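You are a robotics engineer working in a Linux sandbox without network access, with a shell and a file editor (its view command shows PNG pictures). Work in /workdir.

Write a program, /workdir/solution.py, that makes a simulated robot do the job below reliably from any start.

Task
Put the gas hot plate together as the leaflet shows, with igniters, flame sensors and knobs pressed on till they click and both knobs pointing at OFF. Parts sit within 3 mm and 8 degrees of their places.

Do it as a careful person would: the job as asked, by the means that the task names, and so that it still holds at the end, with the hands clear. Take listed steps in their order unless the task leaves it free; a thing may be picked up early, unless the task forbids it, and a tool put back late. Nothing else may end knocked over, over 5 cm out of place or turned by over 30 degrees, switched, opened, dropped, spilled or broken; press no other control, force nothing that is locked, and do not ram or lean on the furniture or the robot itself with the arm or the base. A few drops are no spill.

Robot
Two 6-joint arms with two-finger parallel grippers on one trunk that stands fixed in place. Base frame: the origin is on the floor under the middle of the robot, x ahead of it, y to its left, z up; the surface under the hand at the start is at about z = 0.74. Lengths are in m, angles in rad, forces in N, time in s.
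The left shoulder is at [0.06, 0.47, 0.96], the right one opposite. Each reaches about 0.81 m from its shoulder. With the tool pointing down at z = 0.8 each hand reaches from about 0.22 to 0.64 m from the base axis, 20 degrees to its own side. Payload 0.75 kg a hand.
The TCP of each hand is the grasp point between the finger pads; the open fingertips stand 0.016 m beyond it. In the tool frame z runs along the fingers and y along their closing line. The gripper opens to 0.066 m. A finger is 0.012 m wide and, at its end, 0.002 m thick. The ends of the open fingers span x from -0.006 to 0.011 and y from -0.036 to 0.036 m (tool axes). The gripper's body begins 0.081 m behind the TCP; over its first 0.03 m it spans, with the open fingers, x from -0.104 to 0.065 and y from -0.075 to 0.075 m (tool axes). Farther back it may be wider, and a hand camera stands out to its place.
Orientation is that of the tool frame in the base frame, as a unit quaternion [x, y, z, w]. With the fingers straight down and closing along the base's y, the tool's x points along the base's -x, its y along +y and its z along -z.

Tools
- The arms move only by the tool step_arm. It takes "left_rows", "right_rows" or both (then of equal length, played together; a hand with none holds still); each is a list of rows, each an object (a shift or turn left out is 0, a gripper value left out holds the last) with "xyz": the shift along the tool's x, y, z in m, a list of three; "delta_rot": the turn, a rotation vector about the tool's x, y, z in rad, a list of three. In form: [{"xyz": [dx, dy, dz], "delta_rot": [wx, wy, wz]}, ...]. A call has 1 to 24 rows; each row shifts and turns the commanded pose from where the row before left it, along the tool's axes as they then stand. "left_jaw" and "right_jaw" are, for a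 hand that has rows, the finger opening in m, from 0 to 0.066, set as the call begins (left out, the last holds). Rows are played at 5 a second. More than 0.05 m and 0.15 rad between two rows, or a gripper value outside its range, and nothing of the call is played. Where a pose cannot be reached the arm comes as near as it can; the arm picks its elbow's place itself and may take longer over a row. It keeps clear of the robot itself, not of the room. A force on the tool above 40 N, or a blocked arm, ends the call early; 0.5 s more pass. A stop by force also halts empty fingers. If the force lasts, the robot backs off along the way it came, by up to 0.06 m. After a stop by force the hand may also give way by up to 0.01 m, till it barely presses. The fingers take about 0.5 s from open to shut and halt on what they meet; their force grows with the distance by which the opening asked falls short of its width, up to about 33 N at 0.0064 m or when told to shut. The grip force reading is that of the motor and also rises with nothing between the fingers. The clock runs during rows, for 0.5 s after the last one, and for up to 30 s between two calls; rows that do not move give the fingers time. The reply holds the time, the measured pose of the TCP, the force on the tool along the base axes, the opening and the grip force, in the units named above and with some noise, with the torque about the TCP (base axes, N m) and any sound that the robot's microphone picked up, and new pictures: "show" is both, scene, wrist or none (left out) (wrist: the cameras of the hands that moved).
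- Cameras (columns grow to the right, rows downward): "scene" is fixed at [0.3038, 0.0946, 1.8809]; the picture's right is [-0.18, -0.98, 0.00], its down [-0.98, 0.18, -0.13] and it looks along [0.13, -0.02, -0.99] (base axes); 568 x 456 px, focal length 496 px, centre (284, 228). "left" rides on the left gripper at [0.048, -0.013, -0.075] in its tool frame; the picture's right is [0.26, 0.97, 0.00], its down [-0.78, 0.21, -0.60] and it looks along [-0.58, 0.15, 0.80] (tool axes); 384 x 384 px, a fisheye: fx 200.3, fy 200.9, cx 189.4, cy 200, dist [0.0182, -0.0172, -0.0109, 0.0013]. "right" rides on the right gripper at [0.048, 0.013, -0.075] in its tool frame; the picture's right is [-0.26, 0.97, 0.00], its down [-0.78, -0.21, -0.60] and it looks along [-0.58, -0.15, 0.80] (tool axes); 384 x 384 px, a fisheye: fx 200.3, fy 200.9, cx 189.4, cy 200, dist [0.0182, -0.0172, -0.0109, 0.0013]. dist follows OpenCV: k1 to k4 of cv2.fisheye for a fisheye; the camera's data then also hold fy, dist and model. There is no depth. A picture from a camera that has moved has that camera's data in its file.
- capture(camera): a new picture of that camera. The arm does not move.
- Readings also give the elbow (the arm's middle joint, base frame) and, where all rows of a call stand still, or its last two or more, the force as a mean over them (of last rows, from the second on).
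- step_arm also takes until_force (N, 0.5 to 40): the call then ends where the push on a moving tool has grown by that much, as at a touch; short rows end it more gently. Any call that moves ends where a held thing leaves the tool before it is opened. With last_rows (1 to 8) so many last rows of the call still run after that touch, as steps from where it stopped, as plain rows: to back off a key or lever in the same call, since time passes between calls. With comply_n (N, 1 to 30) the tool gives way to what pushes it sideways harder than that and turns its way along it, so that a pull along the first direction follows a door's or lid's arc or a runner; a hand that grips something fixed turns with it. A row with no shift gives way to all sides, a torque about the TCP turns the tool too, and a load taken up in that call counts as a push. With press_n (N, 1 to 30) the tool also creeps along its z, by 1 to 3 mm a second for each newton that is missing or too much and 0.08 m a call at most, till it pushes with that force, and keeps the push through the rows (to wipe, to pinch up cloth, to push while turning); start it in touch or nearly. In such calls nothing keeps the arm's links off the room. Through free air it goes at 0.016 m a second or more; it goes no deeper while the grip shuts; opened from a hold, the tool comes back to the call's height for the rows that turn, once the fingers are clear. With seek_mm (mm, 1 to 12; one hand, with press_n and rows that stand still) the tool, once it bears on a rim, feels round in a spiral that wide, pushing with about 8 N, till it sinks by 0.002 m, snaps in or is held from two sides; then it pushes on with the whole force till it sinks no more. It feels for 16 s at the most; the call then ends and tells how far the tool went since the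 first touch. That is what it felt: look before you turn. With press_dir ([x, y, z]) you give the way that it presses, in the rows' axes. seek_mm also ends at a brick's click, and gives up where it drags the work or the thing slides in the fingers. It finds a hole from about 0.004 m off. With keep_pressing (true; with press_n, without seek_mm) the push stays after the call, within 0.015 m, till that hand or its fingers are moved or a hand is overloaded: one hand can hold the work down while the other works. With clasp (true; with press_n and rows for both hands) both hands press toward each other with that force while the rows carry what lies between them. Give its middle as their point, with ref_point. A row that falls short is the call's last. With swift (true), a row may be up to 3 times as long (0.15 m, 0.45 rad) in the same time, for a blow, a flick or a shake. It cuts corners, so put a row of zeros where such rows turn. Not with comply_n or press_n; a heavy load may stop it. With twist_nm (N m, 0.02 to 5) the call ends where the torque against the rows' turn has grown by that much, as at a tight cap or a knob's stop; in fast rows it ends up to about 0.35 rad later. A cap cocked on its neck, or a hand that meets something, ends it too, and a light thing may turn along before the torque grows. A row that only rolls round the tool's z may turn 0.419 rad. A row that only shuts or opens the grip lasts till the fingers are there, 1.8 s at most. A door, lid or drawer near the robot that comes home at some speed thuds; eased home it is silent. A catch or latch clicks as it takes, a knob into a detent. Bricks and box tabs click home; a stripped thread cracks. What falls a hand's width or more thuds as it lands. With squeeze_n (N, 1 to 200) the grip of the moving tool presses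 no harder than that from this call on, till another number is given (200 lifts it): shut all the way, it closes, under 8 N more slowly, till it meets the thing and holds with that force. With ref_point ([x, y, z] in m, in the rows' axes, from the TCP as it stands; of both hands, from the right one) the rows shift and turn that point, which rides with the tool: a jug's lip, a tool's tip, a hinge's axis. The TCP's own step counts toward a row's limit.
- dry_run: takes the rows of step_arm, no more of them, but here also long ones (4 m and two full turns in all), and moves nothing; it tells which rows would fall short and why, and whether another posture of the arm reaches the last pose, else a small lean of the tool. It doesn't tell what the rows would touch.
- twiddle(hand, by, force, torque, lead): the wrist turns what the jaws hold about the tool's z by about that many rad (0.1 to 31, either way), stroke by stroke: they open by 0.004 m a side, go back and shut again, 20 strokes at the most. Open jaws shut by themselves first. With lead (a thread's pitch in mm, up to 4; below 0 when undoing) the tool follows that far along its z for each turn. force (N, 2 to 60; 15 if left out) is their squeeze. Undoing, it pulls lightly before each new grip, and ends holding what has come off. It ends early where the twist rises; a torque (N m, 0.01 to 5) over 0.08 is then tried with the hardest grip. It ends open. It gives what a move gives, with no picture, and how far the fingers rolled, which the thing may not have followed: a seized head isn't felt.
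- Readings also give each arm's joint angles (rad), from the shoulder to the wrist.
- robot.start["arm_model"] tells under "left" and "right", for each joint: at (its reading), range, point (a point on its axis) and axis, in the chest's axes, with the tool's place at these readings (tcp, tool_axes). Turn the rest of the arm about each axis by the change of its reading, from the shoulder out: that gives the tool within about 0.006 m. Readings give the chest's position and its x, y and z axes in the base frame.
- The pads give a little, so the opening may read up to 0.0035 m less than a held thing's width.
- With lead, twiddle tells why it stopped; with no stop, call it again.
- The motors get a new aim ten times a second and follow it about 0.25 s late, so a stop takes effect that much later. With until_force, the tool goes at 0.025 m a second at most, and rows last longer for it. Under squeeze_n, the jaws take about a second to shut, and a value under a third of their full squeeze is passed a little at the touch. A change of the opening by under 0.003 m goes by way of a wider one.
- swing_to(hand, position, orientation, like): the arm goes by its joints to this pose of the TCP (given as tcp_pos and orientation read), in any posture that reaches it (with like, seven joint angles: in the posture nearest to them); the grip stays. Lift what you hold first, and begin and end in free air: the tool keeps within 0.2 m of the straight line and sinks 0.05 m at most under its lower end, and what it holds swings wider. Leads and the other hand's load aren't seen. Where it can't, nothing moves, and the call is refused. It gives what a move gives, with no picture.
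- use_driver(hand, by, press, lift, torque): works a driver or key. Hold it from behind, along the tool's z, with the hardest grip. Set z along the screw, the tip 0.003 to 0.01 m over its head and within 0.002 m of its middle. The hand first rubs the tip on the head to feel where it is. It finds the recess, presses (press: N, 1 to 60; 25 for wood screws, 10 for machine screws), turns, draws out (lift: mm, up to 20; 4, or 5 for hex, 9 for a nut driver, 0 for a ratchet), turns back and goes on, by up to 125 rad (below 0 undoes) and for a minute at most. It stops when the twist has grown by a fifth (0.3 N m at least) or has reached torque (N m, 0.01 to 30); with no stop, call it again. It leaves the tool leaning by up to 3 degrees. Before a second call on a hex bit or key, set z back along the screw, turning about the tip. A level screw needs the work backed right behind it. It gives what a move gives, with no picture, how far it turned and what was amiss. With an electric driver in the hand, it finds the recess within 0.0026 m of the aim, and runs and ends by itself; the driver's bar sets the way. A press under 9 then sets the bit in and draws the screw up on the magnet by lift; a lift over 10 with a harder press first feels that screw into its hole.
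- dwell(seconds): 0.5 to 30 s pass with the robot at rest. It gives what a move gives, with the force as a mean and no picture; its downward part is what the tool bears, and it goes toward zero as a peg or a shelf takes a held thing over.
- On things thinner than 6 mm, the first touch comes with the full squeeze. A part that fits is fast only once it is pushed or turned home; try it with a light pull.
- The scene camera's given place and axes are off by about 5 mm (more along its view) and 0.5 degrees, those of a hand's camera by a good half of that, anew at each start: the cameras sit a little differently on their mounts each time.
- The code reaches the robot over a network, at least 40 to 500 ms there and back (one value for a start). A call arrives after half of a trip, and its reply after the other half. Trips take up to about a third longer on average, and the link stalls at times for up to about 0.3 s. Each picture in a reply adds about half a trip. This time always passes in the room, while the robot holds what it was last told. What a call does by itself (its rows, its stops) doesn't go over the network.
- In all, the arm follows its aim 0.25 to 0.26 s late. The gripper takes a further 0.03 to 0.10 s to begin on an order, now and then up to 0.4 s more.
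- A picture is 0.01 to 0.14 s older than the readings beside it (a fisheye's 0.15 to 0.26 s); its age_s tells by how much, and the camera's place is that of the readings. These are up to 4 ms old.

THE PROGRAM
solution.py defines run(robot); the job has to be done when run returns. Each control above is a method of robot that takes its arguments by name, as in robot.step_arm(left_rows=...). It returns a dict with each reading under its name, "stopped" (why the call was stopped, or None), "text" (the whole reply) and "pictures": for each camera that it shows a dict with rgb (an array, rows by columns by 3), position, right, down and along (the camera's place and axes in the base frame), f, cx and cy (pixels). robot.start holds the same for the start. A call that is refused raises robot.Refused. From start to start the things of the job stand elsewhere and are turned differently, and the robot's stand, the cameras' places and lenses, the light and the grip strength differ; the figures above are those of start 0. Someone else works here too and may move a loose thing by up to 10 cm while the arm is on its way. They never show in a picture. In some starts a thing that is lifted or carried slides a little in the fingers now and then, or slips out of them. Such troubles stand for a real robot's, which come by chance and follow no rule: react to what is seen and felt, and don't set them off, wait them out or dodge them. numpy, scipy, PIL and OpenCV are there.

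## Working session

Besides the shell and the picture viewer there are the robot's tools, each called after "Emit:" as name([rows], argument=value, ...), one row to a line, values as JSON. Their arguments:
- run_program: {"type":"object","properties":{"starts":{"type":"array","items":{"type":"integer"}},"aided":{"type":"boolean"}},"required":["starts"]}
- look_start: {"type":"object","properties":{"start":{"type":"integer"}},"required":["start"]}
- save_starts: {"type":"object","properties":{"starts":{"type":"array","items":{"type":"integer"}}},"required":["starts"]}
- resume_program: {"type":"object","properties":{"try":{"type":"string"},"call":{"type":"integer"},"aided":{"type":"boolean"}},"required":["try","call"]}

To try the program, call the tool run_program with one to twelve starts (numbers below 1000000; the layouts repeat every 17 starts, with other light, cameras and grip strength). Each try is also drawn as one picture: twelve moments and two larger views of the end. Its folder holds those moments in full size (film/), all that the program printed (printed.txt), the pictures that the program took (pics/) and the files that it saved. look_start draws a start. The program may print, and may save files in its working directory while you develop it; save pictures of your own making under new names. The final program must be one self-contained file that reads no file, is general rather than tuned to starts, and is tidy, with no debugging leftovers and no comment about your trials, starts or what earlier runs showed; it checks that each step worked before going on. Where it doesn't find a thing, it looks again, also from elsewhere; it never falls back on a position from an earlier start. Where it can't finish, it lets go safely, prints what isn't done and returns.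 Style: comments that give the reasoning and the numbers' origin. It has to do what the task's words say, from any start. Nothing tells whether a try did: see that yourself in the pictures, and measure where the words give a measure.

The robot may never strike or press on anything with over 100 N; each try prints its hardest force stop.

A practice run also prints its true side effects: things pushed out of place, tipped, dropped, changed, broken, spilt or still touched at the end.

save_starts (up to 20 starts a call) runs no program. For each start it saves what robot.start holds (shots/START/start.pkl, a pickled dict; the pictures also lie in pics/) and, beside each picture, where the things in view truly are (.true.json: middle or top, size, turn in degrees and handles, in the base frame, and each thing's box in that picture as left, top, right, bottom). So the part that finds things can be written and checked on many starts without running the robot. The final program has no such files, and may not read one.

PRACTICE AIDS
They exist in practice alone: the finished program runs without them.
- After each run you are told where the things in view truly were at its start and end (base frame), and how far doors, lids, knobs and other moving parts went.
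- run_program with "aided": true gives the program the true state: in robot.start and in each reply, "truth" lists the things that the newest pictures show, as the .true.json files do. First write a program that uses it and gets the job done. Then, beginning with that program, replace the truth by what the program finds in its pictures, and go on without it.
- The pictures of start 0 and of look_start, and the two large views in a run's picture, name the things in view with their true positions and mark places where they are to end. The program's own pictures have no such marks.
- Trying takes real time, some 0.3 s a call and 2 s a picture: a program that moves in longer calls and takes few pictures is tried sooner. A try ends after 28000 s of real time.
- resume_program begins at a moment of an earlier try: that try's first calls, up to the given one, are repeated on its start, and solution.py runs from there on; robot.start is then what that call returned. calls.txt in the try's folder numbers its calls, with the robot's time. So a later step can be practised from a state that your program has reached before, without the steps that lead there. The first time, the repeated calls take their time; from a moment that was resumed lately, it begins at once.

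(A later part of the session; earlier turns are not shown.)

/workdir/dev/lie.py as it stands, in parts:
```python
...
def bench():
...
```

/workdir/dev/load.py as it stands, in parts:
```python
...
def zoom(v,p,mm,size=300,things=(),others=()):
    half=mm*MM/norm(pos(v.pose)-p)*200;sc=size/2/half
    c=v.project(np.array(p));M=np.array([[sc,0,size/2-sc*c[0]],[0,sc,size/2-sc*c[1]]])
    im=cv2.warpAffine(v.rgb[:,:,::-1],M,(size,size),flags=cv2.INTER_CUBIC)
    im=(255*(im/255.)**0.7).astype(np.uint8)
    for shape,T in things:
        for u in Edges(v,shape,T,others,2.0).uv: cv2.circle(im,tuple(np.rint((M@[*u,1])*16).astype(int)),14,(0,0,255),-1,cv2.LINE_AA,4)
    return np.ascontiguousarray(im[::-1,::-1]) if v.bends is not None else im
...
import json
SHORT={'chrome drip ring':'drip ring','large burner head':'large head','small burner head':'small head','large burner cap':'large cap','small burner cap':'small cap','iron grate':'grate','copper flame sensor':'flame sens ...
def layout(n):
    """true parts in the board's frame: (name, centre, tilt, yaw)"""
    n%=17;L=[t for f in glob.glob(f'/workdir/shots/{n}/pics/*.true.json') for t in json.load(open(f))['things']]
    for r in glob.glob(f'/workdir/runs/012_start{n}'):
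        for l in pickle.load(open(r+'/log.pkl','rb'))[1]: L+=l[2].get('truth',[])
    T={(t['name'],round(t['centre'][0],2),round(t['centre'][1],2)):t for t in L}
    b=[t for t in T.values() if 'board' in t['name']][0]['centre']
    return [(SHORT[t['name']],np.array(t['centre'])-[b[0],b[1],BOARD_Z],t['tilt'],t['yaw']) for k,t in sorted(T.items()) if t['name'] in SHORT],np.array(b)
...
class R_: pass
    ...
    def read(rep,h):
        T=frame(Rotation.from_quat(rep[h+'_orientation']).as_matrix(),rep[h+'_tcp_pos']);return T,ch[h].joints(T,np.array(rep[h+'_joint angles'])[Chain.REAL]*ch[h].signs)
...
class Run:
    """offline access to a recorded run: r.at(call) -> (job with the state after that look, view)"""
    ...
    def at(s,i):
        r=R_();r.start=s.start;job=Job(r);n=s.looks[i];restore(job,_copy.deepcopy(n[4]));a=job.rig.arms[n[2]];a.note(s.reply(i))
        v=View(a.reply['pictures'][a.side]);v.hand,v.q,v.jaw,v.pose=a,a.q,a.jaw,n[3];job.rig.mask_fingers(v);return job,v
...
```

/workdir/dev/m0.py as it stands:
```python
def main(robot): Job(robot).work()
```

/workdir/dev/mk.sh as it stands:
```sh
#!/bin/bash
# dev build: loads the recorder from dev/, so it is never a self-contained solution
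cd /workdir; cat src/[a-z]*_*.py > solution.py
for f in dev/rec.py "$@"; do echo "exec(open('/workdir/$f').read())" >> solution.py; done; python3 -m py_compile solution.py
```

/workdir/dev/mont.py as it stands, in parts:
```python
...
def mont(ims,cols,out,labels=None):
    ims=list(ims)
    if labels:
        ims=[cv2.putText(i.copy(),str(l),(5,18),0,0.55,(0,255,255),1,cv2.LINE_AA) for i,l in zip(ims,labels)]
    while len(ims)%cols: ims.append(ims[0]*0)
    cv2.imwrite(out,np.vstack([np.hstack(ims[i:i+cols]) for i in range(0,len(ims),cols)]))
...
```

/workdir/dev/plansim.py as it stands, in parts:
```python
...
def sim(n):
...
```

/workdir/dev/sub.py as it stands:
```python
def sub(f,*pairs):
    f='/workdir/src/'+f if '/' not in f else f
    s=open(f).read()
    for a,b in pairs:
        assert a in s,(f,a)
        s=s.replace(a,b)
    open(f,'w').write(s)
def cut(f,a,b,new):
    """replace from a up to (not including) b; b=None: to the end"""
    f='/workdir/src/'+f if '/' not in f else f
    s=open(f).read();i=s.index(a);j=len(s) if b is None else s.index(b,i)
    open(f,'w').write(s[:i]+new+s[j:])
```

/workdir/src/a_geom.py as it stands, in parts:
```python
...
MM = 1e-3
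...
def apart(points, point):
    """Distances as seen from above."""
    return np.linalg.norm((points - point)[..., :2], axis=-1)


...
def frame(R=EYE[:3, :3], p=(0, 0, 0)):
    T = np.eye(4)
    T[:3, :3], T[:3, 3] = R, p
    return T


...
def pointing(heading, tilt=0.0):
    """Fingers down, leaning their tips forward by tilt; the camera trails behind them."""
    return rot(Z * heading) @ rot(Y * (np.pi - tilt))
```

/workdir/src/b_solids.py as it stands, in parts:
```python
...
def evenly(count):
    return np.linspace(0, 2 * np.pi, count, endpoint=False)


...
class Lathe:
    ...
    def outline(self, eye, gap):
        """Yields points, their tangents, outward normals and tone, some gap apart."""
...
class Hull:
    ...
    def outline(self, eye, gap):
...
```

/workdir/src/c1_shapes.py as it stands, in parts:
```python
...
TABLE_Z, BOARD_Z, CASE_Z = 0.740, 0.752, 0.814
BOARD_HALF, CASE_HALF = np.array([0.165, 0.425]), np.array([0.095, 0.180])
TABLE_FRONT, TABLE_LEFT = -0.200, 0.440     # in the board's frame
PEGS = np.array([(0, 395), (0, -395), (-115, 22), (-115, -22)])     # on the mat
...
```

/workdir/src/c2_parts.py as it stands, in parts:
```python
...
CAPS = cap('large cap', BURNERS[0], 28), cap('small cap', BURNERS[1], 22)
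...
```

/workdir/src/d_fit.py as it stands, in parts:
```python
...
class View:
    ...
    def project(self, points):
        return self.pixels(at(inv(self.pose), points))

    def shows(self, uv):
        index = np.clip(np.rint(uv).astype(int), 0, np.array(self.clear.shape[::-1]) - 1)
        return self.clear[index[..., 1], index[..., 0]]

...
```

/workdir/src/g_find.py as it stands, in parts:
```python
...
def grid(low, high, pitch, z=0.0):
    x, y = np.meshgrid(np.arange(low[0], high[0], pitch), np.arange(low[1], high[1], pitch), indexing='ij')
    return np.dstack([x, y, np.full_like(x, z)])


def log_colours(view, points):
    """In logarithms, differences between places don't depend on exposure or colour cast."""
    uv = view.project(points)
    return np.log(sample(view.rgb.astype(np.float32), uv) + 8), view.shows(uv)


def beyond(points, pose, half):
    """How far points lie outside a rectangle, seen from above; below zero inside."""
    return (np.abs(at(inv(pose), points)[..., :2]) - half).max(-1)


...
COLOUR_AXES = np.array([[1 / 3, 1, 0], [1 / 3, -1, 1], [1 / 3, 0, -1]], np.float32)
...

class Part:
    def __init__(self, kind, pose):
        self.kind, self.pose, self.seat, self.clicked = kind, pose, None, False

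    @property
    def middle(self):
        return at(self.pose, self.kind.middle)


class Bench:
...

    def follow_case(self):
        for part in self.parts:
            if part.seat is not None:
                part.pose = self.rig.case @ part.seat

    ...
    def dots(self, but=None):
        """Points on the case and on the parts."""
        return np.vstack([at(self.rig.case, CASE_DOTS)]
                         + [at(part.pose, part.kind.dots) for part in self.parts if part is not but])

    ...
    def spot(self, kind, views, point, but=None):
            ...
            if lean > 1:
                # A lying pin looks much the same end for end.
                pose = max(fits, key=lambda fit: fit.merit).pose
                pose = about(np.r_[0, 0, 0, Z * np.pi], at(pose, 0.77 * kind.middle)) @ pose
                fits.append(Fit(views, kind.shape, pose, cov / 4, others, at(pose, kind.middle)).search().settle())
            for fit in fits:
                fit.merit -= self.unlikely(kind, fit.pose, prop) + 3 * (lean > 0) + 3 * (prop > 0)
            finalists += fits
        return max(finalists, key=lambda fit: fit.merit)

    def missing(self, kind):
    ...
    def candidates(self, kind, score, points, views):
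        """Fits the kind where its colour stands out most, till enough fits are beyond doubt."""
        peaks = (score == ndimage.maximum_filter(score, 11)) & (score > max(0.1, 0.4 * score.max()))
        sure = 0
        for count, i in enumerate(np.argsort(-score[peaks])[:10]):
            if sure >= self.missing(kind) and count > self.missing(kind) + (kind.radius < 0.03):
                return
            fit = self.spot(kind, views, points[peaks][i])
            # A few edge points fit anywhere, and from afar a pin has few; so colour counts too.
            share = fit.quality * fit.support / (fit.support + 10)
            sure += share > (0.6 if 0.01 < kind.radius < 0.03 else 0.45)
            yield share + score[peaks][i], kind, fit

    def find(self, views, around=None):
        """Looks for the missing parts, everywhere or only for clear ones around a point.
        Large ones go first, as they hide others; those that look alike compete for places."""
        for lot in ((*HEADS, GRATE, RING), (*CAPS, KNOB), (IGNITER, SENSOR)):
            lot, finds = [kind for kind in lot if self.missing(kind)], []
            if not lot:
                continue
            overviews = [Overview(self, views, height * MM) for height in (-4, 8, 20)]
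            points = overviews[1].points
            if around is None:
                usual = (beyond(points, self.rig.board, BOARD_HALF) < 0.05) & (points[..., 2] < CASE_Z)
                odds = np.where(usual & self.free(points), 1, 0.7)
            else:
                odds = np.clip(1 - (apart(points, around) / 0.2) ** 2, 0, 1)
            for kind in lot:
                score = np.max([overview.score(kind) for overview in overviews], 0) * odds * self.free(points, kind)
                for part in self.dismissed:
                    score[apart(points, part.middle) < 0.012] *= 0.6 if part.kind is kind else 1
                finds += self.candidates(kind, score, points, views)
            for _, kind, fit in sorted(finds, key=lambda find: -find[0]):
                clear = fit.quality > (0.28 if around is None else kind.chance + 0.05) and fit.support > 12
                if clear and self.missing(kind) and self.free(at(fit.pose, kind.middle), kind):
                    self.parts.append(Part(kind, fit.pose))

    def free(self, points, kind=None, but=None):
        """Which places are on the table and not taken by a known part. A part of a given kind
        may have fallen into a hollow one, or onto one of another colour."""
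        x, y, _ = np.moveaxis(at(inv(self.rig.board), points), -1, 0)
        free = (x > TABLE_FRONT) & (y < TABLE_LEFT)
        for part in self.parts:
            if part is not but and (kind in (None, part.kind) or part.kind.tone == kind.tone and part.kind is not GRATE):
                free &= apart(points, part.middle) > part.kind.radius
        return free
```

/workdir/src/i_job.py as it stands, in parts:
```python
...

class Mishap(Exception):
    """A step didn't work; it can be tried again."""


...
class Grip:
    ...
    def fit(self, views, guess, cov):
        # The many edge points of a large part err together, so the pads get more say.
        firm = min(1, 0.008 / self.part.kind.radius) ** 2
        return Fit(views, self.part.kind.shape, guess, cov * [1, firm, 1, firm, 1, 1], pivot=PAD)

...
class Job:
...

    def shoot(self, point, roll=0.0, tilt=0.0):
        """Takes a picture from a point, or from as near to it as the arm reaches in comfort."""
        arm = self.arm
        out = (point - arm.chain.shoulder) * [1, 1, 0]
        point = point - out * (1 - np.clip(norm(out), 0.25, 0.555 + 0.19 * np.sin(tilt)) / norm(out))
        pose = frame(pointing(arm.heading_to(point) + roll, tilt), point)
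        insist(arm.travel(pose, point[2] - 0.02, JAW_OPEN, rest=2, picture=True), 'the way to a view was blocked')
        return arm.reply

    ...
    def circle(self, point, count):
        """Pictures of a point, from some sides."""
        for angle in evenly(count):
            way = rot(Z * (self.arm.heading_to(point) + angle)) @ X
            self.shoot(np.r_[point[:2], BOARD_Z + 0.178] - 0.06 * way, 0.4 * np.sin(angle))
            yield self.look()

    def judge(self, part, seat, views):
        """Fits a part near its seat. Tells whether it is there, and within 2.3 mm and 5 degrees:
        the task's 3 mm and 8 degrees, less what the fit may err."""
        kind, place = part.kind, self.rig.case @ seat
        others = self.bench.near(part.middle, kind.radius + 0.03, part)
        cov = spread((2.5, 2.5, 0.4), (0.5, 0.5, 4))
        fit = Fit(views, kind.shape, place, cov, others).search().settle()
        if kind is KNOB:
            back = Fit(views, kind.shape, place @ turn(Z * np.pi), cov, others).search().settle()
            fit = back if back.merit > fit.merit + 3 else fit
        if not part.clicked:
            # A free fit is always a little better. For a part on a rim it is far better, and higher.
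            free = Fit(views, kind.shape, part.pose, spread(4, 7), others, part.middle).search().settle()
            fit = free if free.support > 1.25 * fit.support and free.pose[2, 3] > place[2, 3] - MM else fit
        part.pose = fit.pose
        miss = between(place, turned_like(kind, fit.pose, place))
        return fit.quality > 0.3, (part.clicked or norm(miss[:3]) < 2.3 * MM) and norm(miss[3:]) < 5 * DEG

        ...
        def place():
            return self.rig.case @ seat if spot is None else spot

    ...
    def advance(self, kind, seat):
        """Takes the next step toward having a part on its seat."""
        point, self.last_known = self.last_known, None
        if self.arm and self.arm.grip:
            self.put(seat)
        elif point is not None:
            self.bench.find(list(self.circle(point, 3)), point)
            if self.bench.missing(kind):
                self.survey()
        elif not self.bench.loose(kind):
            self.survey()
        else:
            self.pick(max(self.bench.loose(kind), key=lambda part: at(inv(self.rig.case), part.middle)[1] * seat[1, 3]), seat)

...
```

```bash
cd /workdir && export OMP_NUM_THREADS=1 OPENBLAS_NUM_THREADS=1; grep -E "mount|MISHAP|route|spot|found|DROP" runs/024_start56/trace.txt | sed -n '/mount small head/,$p' | cut -c1-110 | head -12; cat > /tmp/t.py <<'E'
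exec(open('/workdir/dev/load.py').read())
r=Run('024_start51');ims=[]
for c in (461,464,465): 
    job,v=r.at(c);ims.append(zoom(v,at(job.rig.board,np.array([-120,343,10])*MM),40,330))
for c in (290,291,292):
    job,v=r.at(c);ims.append(cv2.resize(v.rgb[::-1,::-1,::-1],(330,330)))
r=Run('024_start56');T=open(r.d+'/trace.txt').read();import re
cs=[int(c) for c in re.findall(r'(\d+) +spot small head',T)][1:4]
for c in cs:
    job,v=r.at(c);ims.append(zoom(v,np.array([.508,-.373,.761]),50,330))
mont(ims,3,'/tmp/p.png',[461,464,465,290,291,292]+cs)
E
python3 /tmp/t.py
```

```text
230 === mount small head -95 cpu 88 clock 603.3
230 route small head right tilt 35 0.7  q [ 0.3  0.4  2.  -0.3  0.7  1.5]
232   spot small head q0.68 m19 lean 0 [  2.9  -5.   -4.5 -24.2 -12.4  -0.1]
232 route small head right tilt 35 1.1  q [-0.1  0.6  2.   0.7  0.9 -2.4]
234   spot small head q0.70 m48 lean 0 [-0.3  0.1 -0.1  0.   0.5  0. ]
243   DROP small head 8 23 [ -57.5 -405.6   48.8]
243   MISHAP the way was cut short
249 found grate[ 135 -357   28]1 grate[102 326  28]0 ge cap[-158  -90    9]0 ll cap[-161    8    9]0 knob[-162
264 found grate[ 134 -357   29]0 grate[101 326  28]0 l head[  11 -436    5]35 ll cap[-161    8    7]0 ge cap[-
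264 route small head right tilt 35 1.1  q [ 0.2  0.6  1.6 -0.1  0.9  2.5]
265   spot small head q0.24 m-24 lean 0 [ -8.8  -3.2  -7.6 -26.   23.2  -0. ]
265   MISHAP it is not where it was
```

View /tmp/p.png

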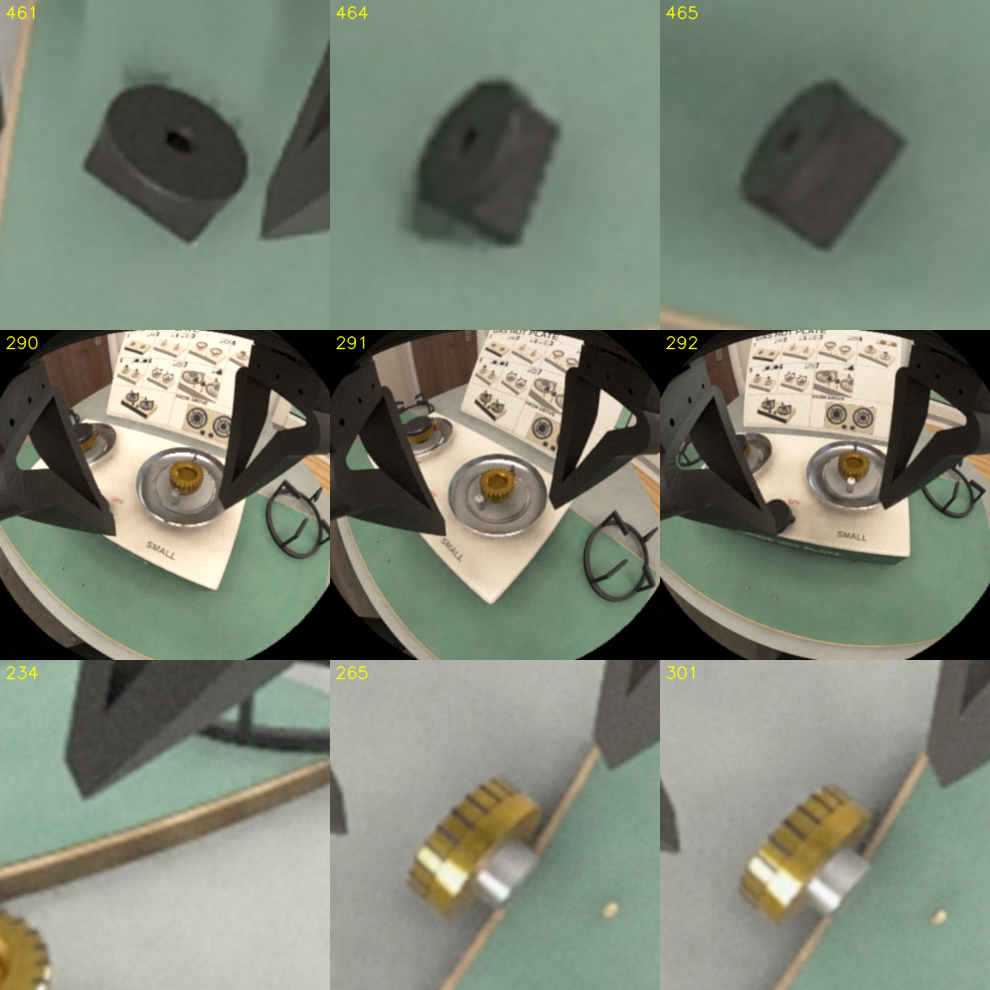

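```bash
cd /workdir && export OMP_NUM_THREADS=1 OPENBLAS_NUM_THREADS=1; cat > /tmp/t.py <<'E'
exec(open('/workdir/dev/load.py').read())
r=Run('024_start51');job,v=r.at(290);mount=v.hand.mount
P=grid((-.1,-.1),(.1,.1),.004).reshape(-1,3);P=P[np.hypot(P[:,0],P[:,1])<.1]
def cover(pattern,z,floor):
    n=0
    for dx,dy,roll in pattern:
        v.pose=frame(pointing(roll),(dx,dy,z))@mount
        ok=True
        for o in evenly(6): ok=ok&v.shows(v.project(P+[.012*np.cos(o),.012*np.sin(o),floor+.01]))
        n=n+ok
    return '%.2f %.2f'%((n>=1).mean(),(n>=2).mean())
def ring(count,r,k,ahead=0):
    return [(ahead-r*np.cos(a),-r*np.sin(a),k*np.sin(a)) for a in evenly(count)]
for name,p in [('now',ring(3,.06,.4))]+[(f'{c} r{r} k{k} a{a}',ring(c,r,k,a)) for c in (3,4) for r in (.06,.08) for k in (0,-.3) for a in (0,.03,.05)]:
    print(name,'| mat',cover(p,.93,BOARD_Z),'| case',cover(p,.93,CASE_Z),'| case high',cover(p,.96,CASE_Z))
E
python3 /tmp/t.py
```

```text
now | mat 1.00 0.98 | case 1.00 0.94 | case high 1.00 0.96
3 r0.06 k0 a0 | mat 1.00 1.00 | case 1.00 0.98 | case high 1.00 1.00
3 r0.06 k0 a0.03 | mat 1.00 0.98 | case 1.00 0.84 | case high 1.00 0.92
3 r0.06 k0 a0.05 | mat 1.00 0.89 | case 1.00 0.73 | case high 1.00 0.81
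3 r0.06 k-0.3 a0 | mat 1.00 1.00 | case 1.00 0.89 | case high 1.00 0.98
3 r0.06 k-0.3 a0.03 | mat 1.00 0.92 | case 1.00 0.79 | case high 1.00 0.87
3 r0.06 k-0.3 a0.05 | mat 1.00 0.84 | case 1.00 0.69 | case high 1.00 0.78
3 r0.08 k0 a0 | mat 1.00 1.00 | case 1.00 0.85 | case high 1.00 0.98
3 r0.08 k0 a0.03 | mat 1.00 0.95 | case 1.00 0.72 | case high 1.00 0.86
3 r0.08 k0 a0.05 | mat 1.00 0.84 | case 1.00 0.61 | case high 1.00 0.74
3 r0.08 k-0.3 a0 | mat 1.00 0.98 | case 1.00 0.76 | case high 1.00 0.89
3 r0.08 k-0.3 a0.03 | mat 1.00 0.87 | case 1.00 0.62 | case high 1.00 0.77
3 r0.08 k-0.3 a0.05 | mat 1.00 0.77 | case 1.00 0.51 | case high 1.00 0.66
4 r0.06 k0 a0 | mat 1.00 1.00 | case 1.00 1.00 | case high 1.00 1.00
4 r0.06 k0 a0.03 | mat 1.00 1.00 | case 1.00 0.99 | case high 1.00 1.00
4 r0.06 k0 a0.05 | mat 1.00 1.00 | case 1.00 0.90 | case high 1.00 0.96
4 r0.06 k-0.3 a0 | mat 1.00 1.00 | case 1.00 1.00 | case high 1.00 1.00
4 r0.06 k-0.3 a0.03 | mat 1.00 1.00 | case 1.00 0.94 | case high 1.00 0.98
4 r0.06 k-0.3 a0.05 | mat 1.00 0.95 | case 1.00 0.86 | case high 1.00 0.91
4 r0.08 k0 a0 | mat 1.00 1.00 | case 1.00 0.99 | case high 1.00 1.00
4 r0.08 k0 a0.03 | mat 1.00 1.00 | case 1.00 0.98 | case high 1.00 1.00
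4 r0.08 k0 a0.05 | mat 1.00 1.00 | case 1.00 0.89 | case high 1.00 0.97
4 r0.08 k-0.3 a0 | mat 1.00 1.00 | case 1.00 0.94 | case high 1.00 0.99
4 r0.08 k-0.3 a0.03 | mat 1.00 1.00 | case 1.00 0.87 | case high 1.00 0.96
4 r0.08 k-0.3 a0.05 | mat 1.00 0.95 | case 1.00 0.78 | case high 1.00 0.88
```

```bash
cd /workdir && export OMP_NUM_THREADS=1 OPENBLAS_NUM_THREADS=1; cat > /tmp/t.py <<'E'
exec(open('/workdir/dev/load.py').read())
import re
def brass(kind,v,pose):
    top=kind.dots[kind.dots[:,2]>kind.height-MM];c,seen=log_colours(v,at(pose,top)[None])
    return np.median((c@COLOUR_AXES)[seen][:,2]) if seen.any() else np.nan
Q=collections.defaultdict(list)
for d in sorted(glob.glob('/workdir/runs/02[1-4]*')):
    name=os.path.basename(d)
    if not os.path.exists(d+'/trace.txt'): continue
    r=Run(name);T=open(d+'/trace.txt').read()
    for c,what,k in re.findall(r'(\d+) +(spot|judge) (\w+ (?:cap|head))',T):
        c=int(c)
        if c not in r.looks: continue
        job,v=r.at(c);ps=[p for p in job.bench.parts if p.kind.name==k]
        if ps: Q[what,k.split()[1]].append((round(float(brass(ps[0].kind,v,ps[0].pose)),2),name[-2:],c))
for k,q in Q.items(): q.sort();print(k,len(q),q[:3],q[len(q)//2],q[-9:] if k[1]=='cap' else '')
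E
python3 /tmp/t.py
```

```text
('spot', 'head') 57 [(0.19, '56', 301), (0.26, '56', 265), (0.39, '56', 352)] (0.87, '37', 145) 
('judge', 'head') 52 [(0.4, '13', 172), (0.54, '16', 239), (0.54, '44', 234)] (0.84, 't4', 176) 
('spot', 'cap') 61 [(-0.02, '10', 197), (-0.02, '12', 632), (-0.01, '10', 214)] (0.08, '13', 222) [(0.16, '46', 278), (0.22, '34', 203), (0.22, '34', 204), (0.85, '51', 296), (0.9, '51', 317), (0.94, '51', 316), (0.95, '51', 294), (1.03, '51', 318), (1.06, '51', 295)]
('judge', 'cap') 48 [(-0.03, '42', 283), (-0.02, '10', 211), (-0.01, '12', 652)] (0.07, '44', 269) [(0.1, '13', 239), (0.1, 't7', 265), (0.11, '34', 231), (0.11, '45', 238), (0.15, '46', 275), (0.16, '46', 273), (0.88, '51', 314), (0.88, '51', 331), (0.9, '51', 312)]
```

```bash
cd /workdir && export OMP_NUM_THREADS=1 OPENBLAS_NUM_THREADS=1; python3 - <<'E'
exec(open('/workdir/dev/sub.py').read())
sub('c1_shapes.py',("TABLE_FRONT, TABLE_LEFT = -0.200, 0.440     # in the board's frame","TABLE_FRONT, TABLE_LEFT, LEAFLET_FOOT = -0.200, 0.440, 0.195     # in the board's frame"))
sub('g_find.py',
("""class Part:
""","""def is_bare_head(kind, fit):
    \"\"\"Whether a supposed cap is a head, which has nearly the same outline. The logarithm
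    of green over blue is about 0.1 on a cap and 0.85 on brass.\"\"\"
    top = at(fit.pose, kind.dots[None, kind.dots[:, 2] > kind.height - MM])
    tints = np.vstack([colours[seen] for colours, seen in (log_colours(view, top) for view in fit.views)])
    return kind in CAPS and len(tints) > 0 and np.median(tints @ COLOUR_AXES[:, 2]) > 0.5


class Part:
"""),
("""        return max(finalists, key=lambda fit: fit.merit)
""","""        best = max(finalists, key=lambda fit: fit.merit)
        best.quality *= not is_bare_head(kind, best)
        return best
"""),
("""    def follow_case(self):""","""    def letdowns(self, kind, pose):
        \"\"\"How often a part of the kind was sought in vain at this place.\"\"\"
        return sum(part.kind is kind and apart(part.middle, at(pose, kind.middle)) < 0.012 for part in self.dismissed)

    def follow_case(self):"""),
("""            share = fit.quality * fit.support / (fit.support + 10)
""","""            share = fit.quality * fit.support / (fit.support + 10) - 0.15 * self.letdowns(kind, fit.pose)
"""),
("""            for kind in lot:
                score = np.max([overview.score(kind) for overview in overviews], 0) * odds * self.free(points, kind)
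                for part in self.dismissed:
                    score[apart(points, part.middle) < 0.012] *= 0.6 if part.kind is kind else 1
""","""            # The rounded edge of the case shines like an igniter.
            odds[np.abs(beyond(points, self.rig.case, CASE_HALF) + 0.006) < 0.006] *= 0.3
            for kind in lot:
                score = np.max([overview.score(kind) for overview in overviews], 0) * odds * self.free(points, kind)
"""),
("""                clear = fit.quality > (0.28 if around is None else kind.chance + 0.05) and fit.support > 12
""","""                least = 0.28 if around is None else kind.chance + 0.1 * self.letdowns(kind, fit.pose)
                clear = fit.quality > least and fit.support > 12
"""),
("free = (x > TABLE_FRONT) & (y < TABLE_LEFT)","free = (x > TABLE_FRONT) & (x < LEAFLET_FOOT) & (y < TABLE_LEFT)"))
sub('i_job.py',
("""    def shoot(self, point, roll=0.0, tilt=0.0):""","""    def shoot(self, point, roll, tilt):"""),
("0.555 + 0.19 * np.sin(tilt)","REACH + 0.19 * np.sin(tilt)"),
("""            self.shoot(np.r_[point[:2], BOARD_Z + 0.178] - 0.06 * way, 0.4 * np.sin(angle))
""","""            eye = np.r_[point[:2], BOARD_Z + 0.178] - 0.06 * way
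            # Far out the hand leans forward; else a finger would hide the same patch in all pictures.
            self.shoot(eye, 0, np.clip((apart(eye, self.arm.chain.shoulder) - REACH) / 0.19, 0, 0.35))
"""),
("self.bench.find(list(self.circle(point, 3)), point)","self.bench.find(list(self.circle(point, 4)), point)"),
("""        return fit.quality > 0.3, (part.clicked""","""        there = fit.quality > 0.3 and not is_bare_head(kind, fit)
        return there, (part.clicked"""),
("""class Mishap(Exception):""","""REACH = 0.555   # from the shoulder, with the fingers down and the elbow still bent


class Mishap(Exception):"""))
E
grep -n "GRATE\b" src/g_find.py; timeout 550 python3 dev/findbench.py - 021_start10 021_start13 021_start14 021_start16 021_start7 021_start8 022_start34 022_start37 022_start39 024_start57
```

```text
230:        for lot in ((*HEADS, GRATE, RING), (*CAPS, KNOB), (IGNITER, SENSOR)):
258:            if part is not but and (kind in (None, part.kind) or part.kind.tone == kind.tone and part.kind is not GRATE):
021_start10 14 14 31s
021_start13 14 14 29s
021_start14 14 14 31s
021_start16 14 14 33s
021_start7 14 14 30s
021_start8 14 14 32s
022_start34 14 14 29s
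022_start37 14 14 25s knob[-162. -383.   11.]t0:d1 lean17 knob[-114.  389.   11.]t0:d3 lean15
022_start39 14 13 27s small head[ -75. -469.    0.]t0:d2 lean28
024_start57 14 14 27s
rss 325
```

```bash
cd /workdir && export OMP_NUM_THREADS=1 OPENBLAS_NUM_THREADS=1; cat > /tmp/t.py <<'E'
exec(open('/workdir/dev/load.py').read())
for n in range(17):
    L,b=layout(n);print(n,b[:2].round(2),' '.join(f"{k[-4:] if 'ge ' not in k else 'L'+k[-4:]}{np.rint(c[:2]*1e3).astype(int).tolist()}".replace(' ','') for k,c,t,y in sorted(L,key=lambda l:(l[0],-l[1][1])) if k in('grate','drip ring','knob','large head','small head')))
E
python3 /tmp/t.py
```

```text
0 [0.5  0.01] ring[-90,280] ring[-132,-282] rate[154,349] rate[133,-311] knob[-175,379] knob[-81,-437] Lhead[-141,150] head[-178,-156]
1 [ 0.5  -0.04] ring[-90,280] ring[-90,-280] rate[135,316] rate[117,-296] knob[-134,395] knob[-149,-398] Lhead[-164,159] head[-176,-125]
2 [ 0.45 -0.04] ring[-119,285] ring[-90,-280] rate[80,286] rate[162,-321] knob[-129,398] knob[-131,-393] Lhead[-87,175] head[-110,-160]
3 [0.45 0.01] ring[-90,280] ring[-90,-280] rate[126,316] rate[160,-343] knob[-114,389] knob[-162,-383] Lhead[-96,145] head[15,-360]
4 [0.45 0.01] ring[-90,280] ring[-39,-268] rate[136,337] rate[160,-306] knob[-53,385] knob[-161,-393] Lhead[-110,160] head[-40,-377]
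5 [0.5  0.06] ring[-117,304] ring[-136,-221] rate[101,326] rate[134,-357] knob[-143,406] knob[-161,-388] Lhead[-129,96] head[-75,-469]
6 [0.5  0.06] ring[-90,280] ring[-90,-280] rate[110,302] rate[80,-286] knob[-112,396] knob[-177,-421] Lhead[-177,167] head[-110,-160]
7 [0.45 0.01] ring[-90,280] ring[-105,-281] rate[147,349] rate[151,-289] knob[-68,380] knob[-46,-420] Lhead[-110,160] head[-82,-155]
8 [0.45 0.06] ring[-90,280] ring[-90,-280] rate[96,320] rate[80,-286] knob[-138,389] knob[-45,-400] Lhead[-142,144] head[-110,-160]
9 [ 0.5  -0.04] ring[-136,277] ring[-90,-280] rate[80,286] rate[124,-389] knob[-154,389] knob[-176,-439] Lhead[-110,160] head[-80,-92]
10 [0.5  0.01] ring[-64,289] ring[-90,-280] rate[145,358] rate[149,-354] knob[-135,410] knob[-174,-424] Lhead[-110,160] head[-1,-459]
11 [ 0.45 -0.04] ring[-90,280] ring[-90,-280] rate[136,338] rate[110,-342] knob[-100,395] knob[-121,-417] Lhead[-157,156] head[-82,-146]
12 [0.45 0.06] ring[-120,284] ring[-90,-280] rate[104,279] rate[100,-292] knob[-147,415] knob[-93,-420] Lhead[-157,149] head[-110,-160]
13 [0.55 0.01] ring[-90,280] ring[-90,-280] rate[101,322] rate[130,-355] knob[-175,386] knob[-141,-396] Lhead[-156,150] head[-149,-143]
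14 [0.45 0.01] ring[-90,280] ring[-90,-280] rate[135,362] rate[132,-329] knob[-174,411] knob[-167,-431] Lhead[-92,96] head[-129,-148]
15 [0.45 0.01] ring[-124,283] ring[-115,-304] rate[99,337] rate[153,-317] knob[-145,409] knob[-174,-443] Lhead[-110,160] head[-110,-160]
16 [ 0.5  -0.04] ring[-90,280] ring[-90,-280] rate[103,365] rate[80,-286] knob[-147,420] knob[-157,-397] Lhead[-174,96] head[-110,-160]
```

```bash
cd /workdir && export OMP_NUM_THREADS=1 OPENBLAS_NUM_THREADS=1; cat > dev/boardsim.py <<'E'
import sys,time
exec(open('/workdir/dev/plansim.py').read().split("if __name__")[0])
lay=layout
for b in ((.55,-.04),(.55,.06),(.45,.06),(.45,-.04)):
    print('BOARD',b,flush=True)
    layout=lambda n:(lay(n)[0],np.array([*b,0]))
    for n in range(17): sim(n)
E
(nohup python3 dev/boardsim.py > /tmp/boardsim.txt 2>&1 &); dev/mk.sh dev/m0.py
```

```text
(no output)
```

Emit:
run_program(starts=[68,69,74,75,76,78,81,84])

```text
start 68: the program ran to its end; ended at 816 s after 345 calls; force stops 0; side effects: none; picture: runs/025_start68/film.png
truly, at the start (base frame, m): chrome drip ring middle [0.41, 0.29, 0.759], turned -90.0 degrees; large burner head middle [0.359, 0.16, 0.764], turned 162.0 degrees; large burner cap middle [0.367, -0.013, 0.759], turned -75.0 degrees; iron grate middle [0.654, 0.359, 0.779], turned -19.0 degrees; chrome drip ring middle [0.368, -0.272, 0.759], turned 38.0 degrees; small burner head middle [0.322, -0.146, 0.756], turned -89.0 degrees; small burner cap middle [0.378, 0.071, 0.759], turned -136.0 degrees; iron grate middle [0.633, -0.301, 0.779], turned 17.0 degrees; white igniter middle [0.311, 0.029, 0.754], turned 7.0 degrees; copper flame sensor middle [0.455, 0.412, 0.766], turned 25.0 degrees;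 burner knob middle [0.325, 0.389, 0.759], turned 97.0 degrees; white igniter middle [0.307, -0.04, 0.754], turned 81.0 degrees; burner knob middle [0.419, -0.427, 0.758], turned -75.0 degrees; hot plate job board middle [0.5, 0.01, 0.748], turned -90.0 degrees; hot plate case middle [0.555, 0.01, 0.791], turned -90.0 degrees
truly, at the end (base frame, m): chrome drip ring middle [0.566, 0.105, 0.821], turned -41.0 degrees; large burner head middle [0.566, 0.105, 0.832], turned -152.0 degrees; large burner cap middle [0.566, 0.105, 0.845], turned -45.0 degrees; iron grate middle [0.567, 0.105, 0.841], turned -90.0 degrees; chrome drip ring middle [0.566, -0.085, 0.821], turned 116.0 degrees; small burner cap middle [0.566, -0.085, 0.845], turned -151.0 degrees; iron grate middle [0.567, -0.085, 0.841], turned 0.0 degrees; white igniter middle [0.533, 0.105, 0.833], turned 38.0 degrees; burner knob middle [0.484, 0.04, 0.828], turned -90.0 degrees; white igniter middle [0.537, -0.085, 0.833], turned 22.0 degrees; burner knob middle [0.484, -0.02, 0.828], turned -90.0 degrees
large head: it is not where it was
The hot plate is put together.

start 69: the program ran to its end; ended at 729 s after 281 calls; force stops 0; side effects: stove sensor small is still touched; picture: runs/025_start69/film.png
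truly, at the start (base frame, m): chrome drip ring middle [0.41, 0.24, 0.759], turned -90.0 degrees; large burner head middle [0.336, 0.119, 0.764], turned 18.0 degrees; large burner cap middle [0.405, -0.126, 0.759], turned -173.0 degrees; iron grate middle [0.635, 0.276, 0.779], turned -147.0 degrees; chrome drip ring middle [0.41, -0.32, 0.759], turned -90.0 degrees; small burner head middle [0.324, -0.166, 0.757], turned 81.0 degrees; small burner cap middle [0.354, 0.01, 0.759], turned 144.0 degrees; iron grate middle [0.617, -0.336, 0.779], turned -114.0 degrees; white igniter middle [0.423, -0.024, 0.766], turned 12.0 degrees; copper flame sensor middle [0.468, 0.381, 0.766], turned 26.0 degrees; burner knob middle [0.366, 0.355, 0.763], turned -139.0 degrees; white igniter middle [0.319, -0.064, 0.745], turned -93.0 degrees; burner knob middle [0.351, -0.438, 0.763], turned 129.0 degrees; hot plate job board middle [0.5, -0.04, 0.748], turned -90.0 degrees; hot plate case middle [0.555, -0.04, 0.791], turned -90.0 degrees
truly, at the end (base frame, m): chrome drip ring middle [0.41, 0.24, 0.759], turned -90.0 degrees; large burner head middle [0.336, 0.119, 0.764], turned 18.0 degrees; large burner cap middle [0.405, -0.126, 0.759], turned -173.0 degrees; iron grate middle [0.635, 0.276, 0.779], turned -147.0 degrees; chrome drip ring middle [0.41, -0.32, 0.759], turned -90.0 degrees; small burner head middle [0.322, -0.165, 0.756], turned 82.0 degrees; small burner cap middle [0.354, 0.01, 0.759], turned 144.0 degrees; iron grate middle [0.617, -0.336, 0.779], turned -114.0 degrees; white igniter middle [0.533, 0.055, 0.833], turned -3.0 degrees; copper flame sensor middle [0.601, 0.055, 0.834], turned -64.0 degrees; burner knob middle [0.366, 0.355, 0.763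], turned -139.0 degrees; white igniter middle [0.537, -0.135, 0.833], turned 99.0 degrees; copper flame sensor middle [0.271, -0.55, 1.022], turned 71.0 degrees; burner knob middle [0.351, -0.438, 0.763], turned 129.0 degrees
igniter: the fingers met something
igniter: it did not click
flame sensor: it did not click
flame sensor: it did not click
flame sensor: it did not click
flame sensor: it did not click
flame sensor: it did not click
flame sensor: it did not click
flame sensor: there is no place for it
flame sensor: there is no place for it
flame sensor: there is no place for it
flame sensor: there is no place for it
flame sensor: there is no place for it
flame sensor: there is no place for it
flame sensor: there is no place for it
flame sensor: there is no place for it
flame sensor: there is no place for it
flame sensor: there is no place for it
flame sensor: there is no place for it
flame sensor: there is no place for it
flame sensor: there is no place for it
setting down: there is no place for it
setting down: there is no place for it
setting down: there is no place for it
Not on: flame sensor, drip ring, drip ring, large head, small head, large cap, small cap, grate, grate, knob, knob

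start 74: the program ran to its end; ended at 796 s after 370 calls; force stops 0; side effects: none; picture: runs/025_start74/film.png
truly, at the start (base frame, m): chrome drip ring middle [0.41, 0.34, 0.759], turned -90.0 degrees; large burner head middle [0.323, 0.227, 0.758], turned 172.0 degrees; large burner cap middle [0.39, -0.018, 0.759], turned -90.0 degrees; iron grate middle [0.61, 0.362, 0.779], turned 75.0 degrees; chrome drip ring middle [0.41, -0.22, 0.759], turned -90.0 degrees; small burner head middle [0.39, -0.1, 0.764], turned -90.0 degrees; small burner cap middle [0.416, 0.223, 0.759], turned -115.0 degrees; iron grate middle [0.58, -0.226, 0.779], turned -90.0 degrees; white igniter middle [0.343, 0.073, 0.766], turned 46.0 degrees; copper flame sensor middle [0.548, 0.491, 0.754], turned -121.0 degrees; burner knob middle [0.388, 0.456, 0.763], turned 167.0 degrees; white igniter middle [0.405, 0.056, 0.766], turned -41.0 degrees; copper flame sensor middle [0.537, -0.331, 0.766], turned -62.0 degrees; burner knob middle [0.323, -0.361, 0.759], turned 172.0 degrees; hot plate case middle [0.555, 0.06, 0.791], turned -90.0 degrees; hot plate job board middle [0.5, 0.06, 0.748], turned -90.0 degrees
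truly, at the end (base frame, m): chrome drip ring middle [0.566, 0.155, 0.821], turned -133.0 degrees; large burner head middle [0.567, 0.155, 0.832], turned -34.0 degrees; large burner cap middle [0.567, 0.155, 0.845], turned -75.0 degrees; iron grate middle [0.567, 0.156, 0.841], turned 0.0 degrees; chrome drip ring middle [0.566, -0.035, 0.821], turned -151.0 degrees; small burner head middle [0.566, -0.035, 0.832], turned -41.0 degrees; small burner cap middle [0.566, -0.035, 0.845], turned 171.0 degrees; iron grate middle [0.567, -0.034, 0.841], turned -90.0 degrees; white igniter middle [0.533, 0.155, 0.833], turned 75.0 degrees; burner knob middle [0.484, 0.09, 0.828], turned -91.0 degrees; white igniter middle [0.537, -0.035, 0.833], turned -68.0 degrees; burner knob middle [0.484, 0.03, 0.828], turned -90.0 degrees
igniter: it did not click
The hot plate is put together.

start 75: the program ran to its end; ended at 851 s after 375 calls; force stops 0; side effects: none; picture: runs/025_start75/film.png
truly, at the start (base frame, m): chrome drip ring middle [0.36, 0.29, 0.759], turned -90.0 degrees; large burner head middle [0.34, 0.17, 0.764], turned -90.0 degrees; large burner cap middle [0.351, -0.05, 0.759], turned 168.0 degrees; iron grate middle [0.597, 0.359, 0.779], turned 115.0 degrees; chrome drip ring middle [0.345, -0.271, 0.759], turned -107.0 degrees; small burner head middle [0.368, -0.145, 0.764], turned 37.0 degrees; small burner cap middle [0.276, 0.094, 0.755], turned 106.0 degrees; iron grate middle [0.601, -0.279, 0.779], turned 84.0 degrees; white igniter middle [0.269, -0.002, 0.754], turned 121.0 degrees; copper flame sensor middle [0.433, 0.397, 0.766], turned -25.0 degrees; burner knob middle [0.382, 0.39, 0.763], turned 116.0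 degrees; white igniter middle [0.27, -0.054, 0.745], turned 91.0 degrees; burner knob middle [0.404, -0.41, 0.763], turned -70.0 degrees; hot plate case middle [0.505, 0.01, 0.791], turned -90.0 degrees; hot plate job board middle [0.45, 0.01, 0.748], turned -90.0 degrees
truly, at the end (base frame, m): chrome drip ring middle [0.517, 0.105, 0.821], turned -122.0 degrees; large burner head middle [0.517, 0.104, 0.832], turned -101.0 degrees; large burner cap middle [0.518, 0.104, 0.845], turned 168.0 degrees; iron grate middle [0.517, 0.103, 0.841], turned 89.0 degrees; chrome drip ring middle [0.516, -0.086, 0.821], turned -136.0 degrees; small burner head middle [0.517, -0.085, 0.832], turned 53.0 degrees; small burner cap middle [0.516, -0.084, 0.845], turned -120.0 degrees; iron grate middle [0.517, -0.085, 0.841], turned 91.0 degrees; white igniter middle [0.483, 0.105, 0.833], turned 106.0 degrees; burner knob middle [0.434, 0.04, 0.828], turned -91.0 degrees; white igniter middle [0.487, -0.085, 0.833], turned 19.0 degrees; burner knob middle [0.434, -0.02, 0.828], turned -90.0 degrees
small head: it is not where it was
The hot plate is put together.

start 76: the program ran to its end; ended at 1153 s after 268 calls; force stops 5, the hardest at 50 N; side effects: stove igniter large is still touched; picture: runs/025_start76/film.png
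truly, at the start (base frame, m): chrome drip ring middle [0.36, 0.34, 0.759], turned -90.0 degrees; large burner head middle [0.308, 0.204, 0.764], turned -40.0 degrees; large burner cap middle [0.34, -0.018, 0.759], turned -90.0 degrees; iron grate middle [0.546, 0.38, 0.779], turned 93.0 degrees; chrome drip ring middle [0.36, -0.22, 0.759], turned -90.0 degrees; small burner head middle [0.34, -0.1, 0.764], turned -90.0 degrees; small burner cap middle [0.276, 0.069, 0.755], turned 151.0 degrees; iron grate middle [0.53, -0.226, 0.779], turned -90.0 degrees; white igniter middle [0.27, 0.144, 0.745], turned 86.0 degrees; copper flame sensor middle [0.434, 0.441, 0.766], turned 58.0 degrees; burner knob middle [0.312, 0.449, 0.763], turned -89.0 degrees; white igniter middle [0.272, 0.005, 0.754], turned 111.0 degrees; burner knob middle [0.405, -0.34, 0.763], turned 48.0 degrees; hot plate case middle [0.505, 0.06, 0.791], turned -90.0 degrees; hot plate job board middle [0.45, 0.06, 0.748], turned -90.0 degrees
truly, at the end (base frame, m): chrome drip ring middle [0.33, 0.356, 0.759], turned -84.0 degrees; large burner head middle [0.308, 0.204, 0.764], turned -40.0 degrees; large burner cap middle [0.34, -0.018, 0.759], turned -90.0 degrees; iron grate middle [0.34, 0.295, 0.789], turned -135.0 degrees; chrome drip ring middle [0.36, -0.22, 0.759], turned -90.0 degrees; small burner head middle [0.34, -0.1, 0.764], turned -90.0 degrees; small burner cap middle [0.276, 0.069, 0.755], turned 151.0 degrees; iron grate middle [0.53, -0.226, 0.779], turned -90.0 degrees; white igniter middle [0.264, 0.557, 1.015], turned -68.0 degrees; copper flame sensor middle [0.434, 0.441, 0.766], turned 58.0 degrees; burner knob middle [0.312, 0.449, 0.763], turned -89.0 degrees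; white igniter middle [0.272, 0.005, 0.754], turned 111.0 degrees; copper flame sensor middle [0.5, -0.352, 0.766], turned 37.0 degrees; burner knob middle [0.405, -0.34, 0.763], turned 48.0 degrees
igniter: it is not where it was
igniter: the way was cut short
igniter: no hold reaches it
igniter: no hold reaches it
igniter: it is not where it was
igniter: no hold reaches it
igniter: no hold reaches it
igniter: no hold reaches it
igniter: no hold reaches it
igniter: the way was cut short
igniter: the way was cut short
setting down: the way was cut short
setting down: the way was cut short
setting down: the way was cut short
Not on: igniter, igniter, flame sensor, flame sensor, drip ring, drip ring, large head, small head, large cap, small cap, grate, grate, knob, knob

start 78: the program ran to its end; ended at 844 s after 375 calls; force stops 0; side effects: none; picture: runs/025_start78/film.png
truly, at the start (base frame, m): chrome drip ring middle [0.436, 0.299, 0.759], turned -98.0 degrees; large burner head middle [0.39, 0.17, 0.764], turned -90.0 degrees; large burner cap middle [0.409, -0.023, 0.759], turned -174.0 degrees; iron grate middle [0.645, 0.368, 0.779], turned 134.0 degrees; chrome drip ring middle [0.41, -0.27, 0.759], turned -90.0 degrees; small burner head middle [0.499, -0.449, 0.752], turned -6.0 degrees; small burner cap middle [0.351, 0.071, 0.759], turned 176.0 degrees; iron grate middle [0.649, -0.344, 0.779], turned 47.0 degrees; white igniter middle [0.318, -0.053, 0.745], turned -90.0 degrees; copper flame sensor middle [0.467, 0.426, 0.766], turned 135.0 degrees; burner knob middle [0.365, 0.42, 0.763], turned 27.0 degrees; white igniter middle [0.339, -0.109, 0.766], turned -72.0 degrees; copper flame sensor middle [0.445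, -0.352, 0.766], turned 77.0 degrees; burner knob middle [0.326, -0.414, 0.759], turned 30.0 degrees; hot plate job board middle [0.5, 0.01, 0.748], turned -90.0 degrees; hot plate case middle [0.555, 0.01, 0.791], turned -90.0 degrees
truly, at the end (base frame, m): chrome drip ring middle [0.566, 0.106, 0.821], turned -167.0 degrees; large burner head middle [0.566, 0.105, 0.832], turned -131.0 degrees; large burner cap middle [0.566, 0.105, 0.845], turned 172.0 degrees; iron grate middle [0.567, 0.105, 0.841], turned 90.0 degrees; chrome drip ring middle [0.566, -0.085, 0.821], turned -20.0 degrees; small burner cap middle [0.566, -0.084, 0.845], turned 159.0 degrees; iron grate middle [0.567, -0.085, 0.841], turned 90.0 degrees; white igniter middle [0.533, 0.105, 0.833], turned 94.0 degrees; burner knob middle [0.484, 0.04, 0.828], turned -91.0 degrees; burner knob middle [0.484, -0.02, 0.828], turned -90.0 degrees
grate: the fingers met something
The hot plate is put together.

start 81: the program ran to its end; ended at 1018 s after 435 calls; force stops 0; side effects: none; picture: runs/025_start81/film.png
truly, at the start (base frame, m): chrome drip ring middle [0.46, 0.29, 0.759], turned -90.0 degrees; large burner head middle [0.394, 0.16, 0.764], turned 5.0 degrees; large burner cap middle [0.44, -0.068, 0.759], turned -90.0 degrees; iron grate middle [0.651, 0.332, 0.779], turned 8.0 degrees; chrome drip ring middle [0.46, -0.27, 0.759], turned -90.0 degrees; small burner head middle [0.401, -0.133, 0.764], turned 94.0 degrees; small burner cap middle [0.44, 0.088, 0.759], turned -90.0 degrees; iron grate middle [0.68, -0.345, 0.779], turned 5.0 degrees; white igniter middle [0.397, 0.106, 0.766], turned 81.0 degrees; copper flame sensor middle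 [0.469, 0.406, 0.766], turned -31.0 degrees; burner knob middle [0.375, 0.396, 0.759], turned -75.0 degrees; white igniter middle [0.39, 0.0, 0.766], turned -46.0 degrees; copper flame sensor middle [0.453, -0.406, 0.766], turned -9.0 degrees; burner knob middle [0.409, -0.386, 0.763], turned -29.0 degrees; hot plate job board middle [0.55, 0.01, 0.748], turned -90.0 degrees; hot plate case middle [0.605, 0.01, 0.791], turned -90.0 degrees
truly, at the end (base frame, m): chrome drip ring middle [0.616, 0.106, 0.821], turned -15.0 degrees; large burner head middle [0.616, 0.105, 0.832], turned -27.0 degrees; large burner cap middle [0.616, 0.106, 0.845], turned -75.0 degrees; iron grate middle [0.617, 0.106, 0.841], turned 0.0 degrees; chrome drip ring middle [0.618, -0.086, 0.821], turned -163.0 degrees; small burner head middle [0.616, -0.085, 0.832], turned 140.0 degrees; small burner cap middle [0.616, -0.085, 0.845], turned -120.0 degrees; iron grate middle [0.616, -0.086, 0.841], turned 0.0 degrees; white igniter middle [0.583, 0.105, 0.833], turned 141.0 degrees; burner knob middle [0.534, 0.04, 0.828], turned -92.0 degrees; copper flame sensor middle [0.647, -0.085, 0.834], turned -99.0 degrees; burner knob middle [0.534, -0.02, 0.828], turned -90.0 degrees
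igniter: it did not click
drip ring: the way was cut short
knob: the fingers missed it
knob: it is not where it was
knob: it is not where it was
The hot plate is put together.

start 84: the program ran to its end; ended at 972 s after 395 calls; force stops 0; side effects: none; picture: runs/025_start84/film.png
truly, at the start (base frame, m): chrome drip ring middle [0.41, 0.24, 0.759], turned -90.0 degrees; large burner head middle [0.326, 0.055, 0.76], turned 156.0 degrees; large burner cap middle [0.39, -0.118, 0.759], turned -90.0 degrees; iron grate middle [0.603, 0.325, 0.779], turned -95.0 degrees; chrome drip ring middle [0.41, -0.32, 0.759], turned -90.0 degrees; small burner head middle [0.39, -0.2, 0.764], turned -90.0 degrees; small burner cap middle [0.323, -0.199, 0.753], turned -25.0 degrees; iron grate middle [0.58, -0.326, 0.779], turned -90.0 degrees; white igniter middle [0.313, -0.025, 0.754], turned -171.0 degrees; copper flame sensor middle [0.428, 0.375, 0.766], turned -84.0 degrees; burner knob middle [0.353, 0.38, 0.763], turned 139.0 degrees; white igniter middle [0.339, -0.139, 0.766], turned -115.0 degrees; burner knob middle [0.343, -0.437, 0.763], turned 83.0 degrees; hot plate job board middle [0.5, -0.04, 0.748], turned -90.0 degrees; hot plate case middle [0.555, -0.04, 0.791], turned -90.0 degrees
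truly, at the end (base frame, m): chrome drip ring middle [0.567, 0.055, 0.821], turned -72.0 degrees; large burner head middle [0.567, 0.055, 0.832], turned -62.0 degrees; large burner cap middle [0.567, 0.055, 0.845], turned -75.0 degrees; iron grate middle [0.567, 0.055, 0.841], turned -90.0 degrees; chrome drip ring middle [0.566, -0.135, 0.821], turned -18.0 degrees; small burner head middle [0.567, -0.136, 0.832], turned -137.0 degrees; small burner cap middle [0.566, -0.136, 0.845], turned -161.0 degrees; iron grate middle [0.567, -0.136, 0.841], turned -90.0 degrees; white igniter middle [0.533, 0.055, 0.833], turned -126.0 degrees; burner knob middle [0.484, -0.01, 0.828], turned -89.0 degrees; white igniter middle [0.537, -0.135, 0.833], turned -161.0 degrees; copper flame sensor middle [0.597, -0.135, 0.834], turned 10.0 degrees; burner knob middle [0.484, -0.07, 0.828], turned -90.0 degrees
drip ring: the way was cut short
small head: the fingers missed it
small head: it is not where it was
The hot plate is put together.
```

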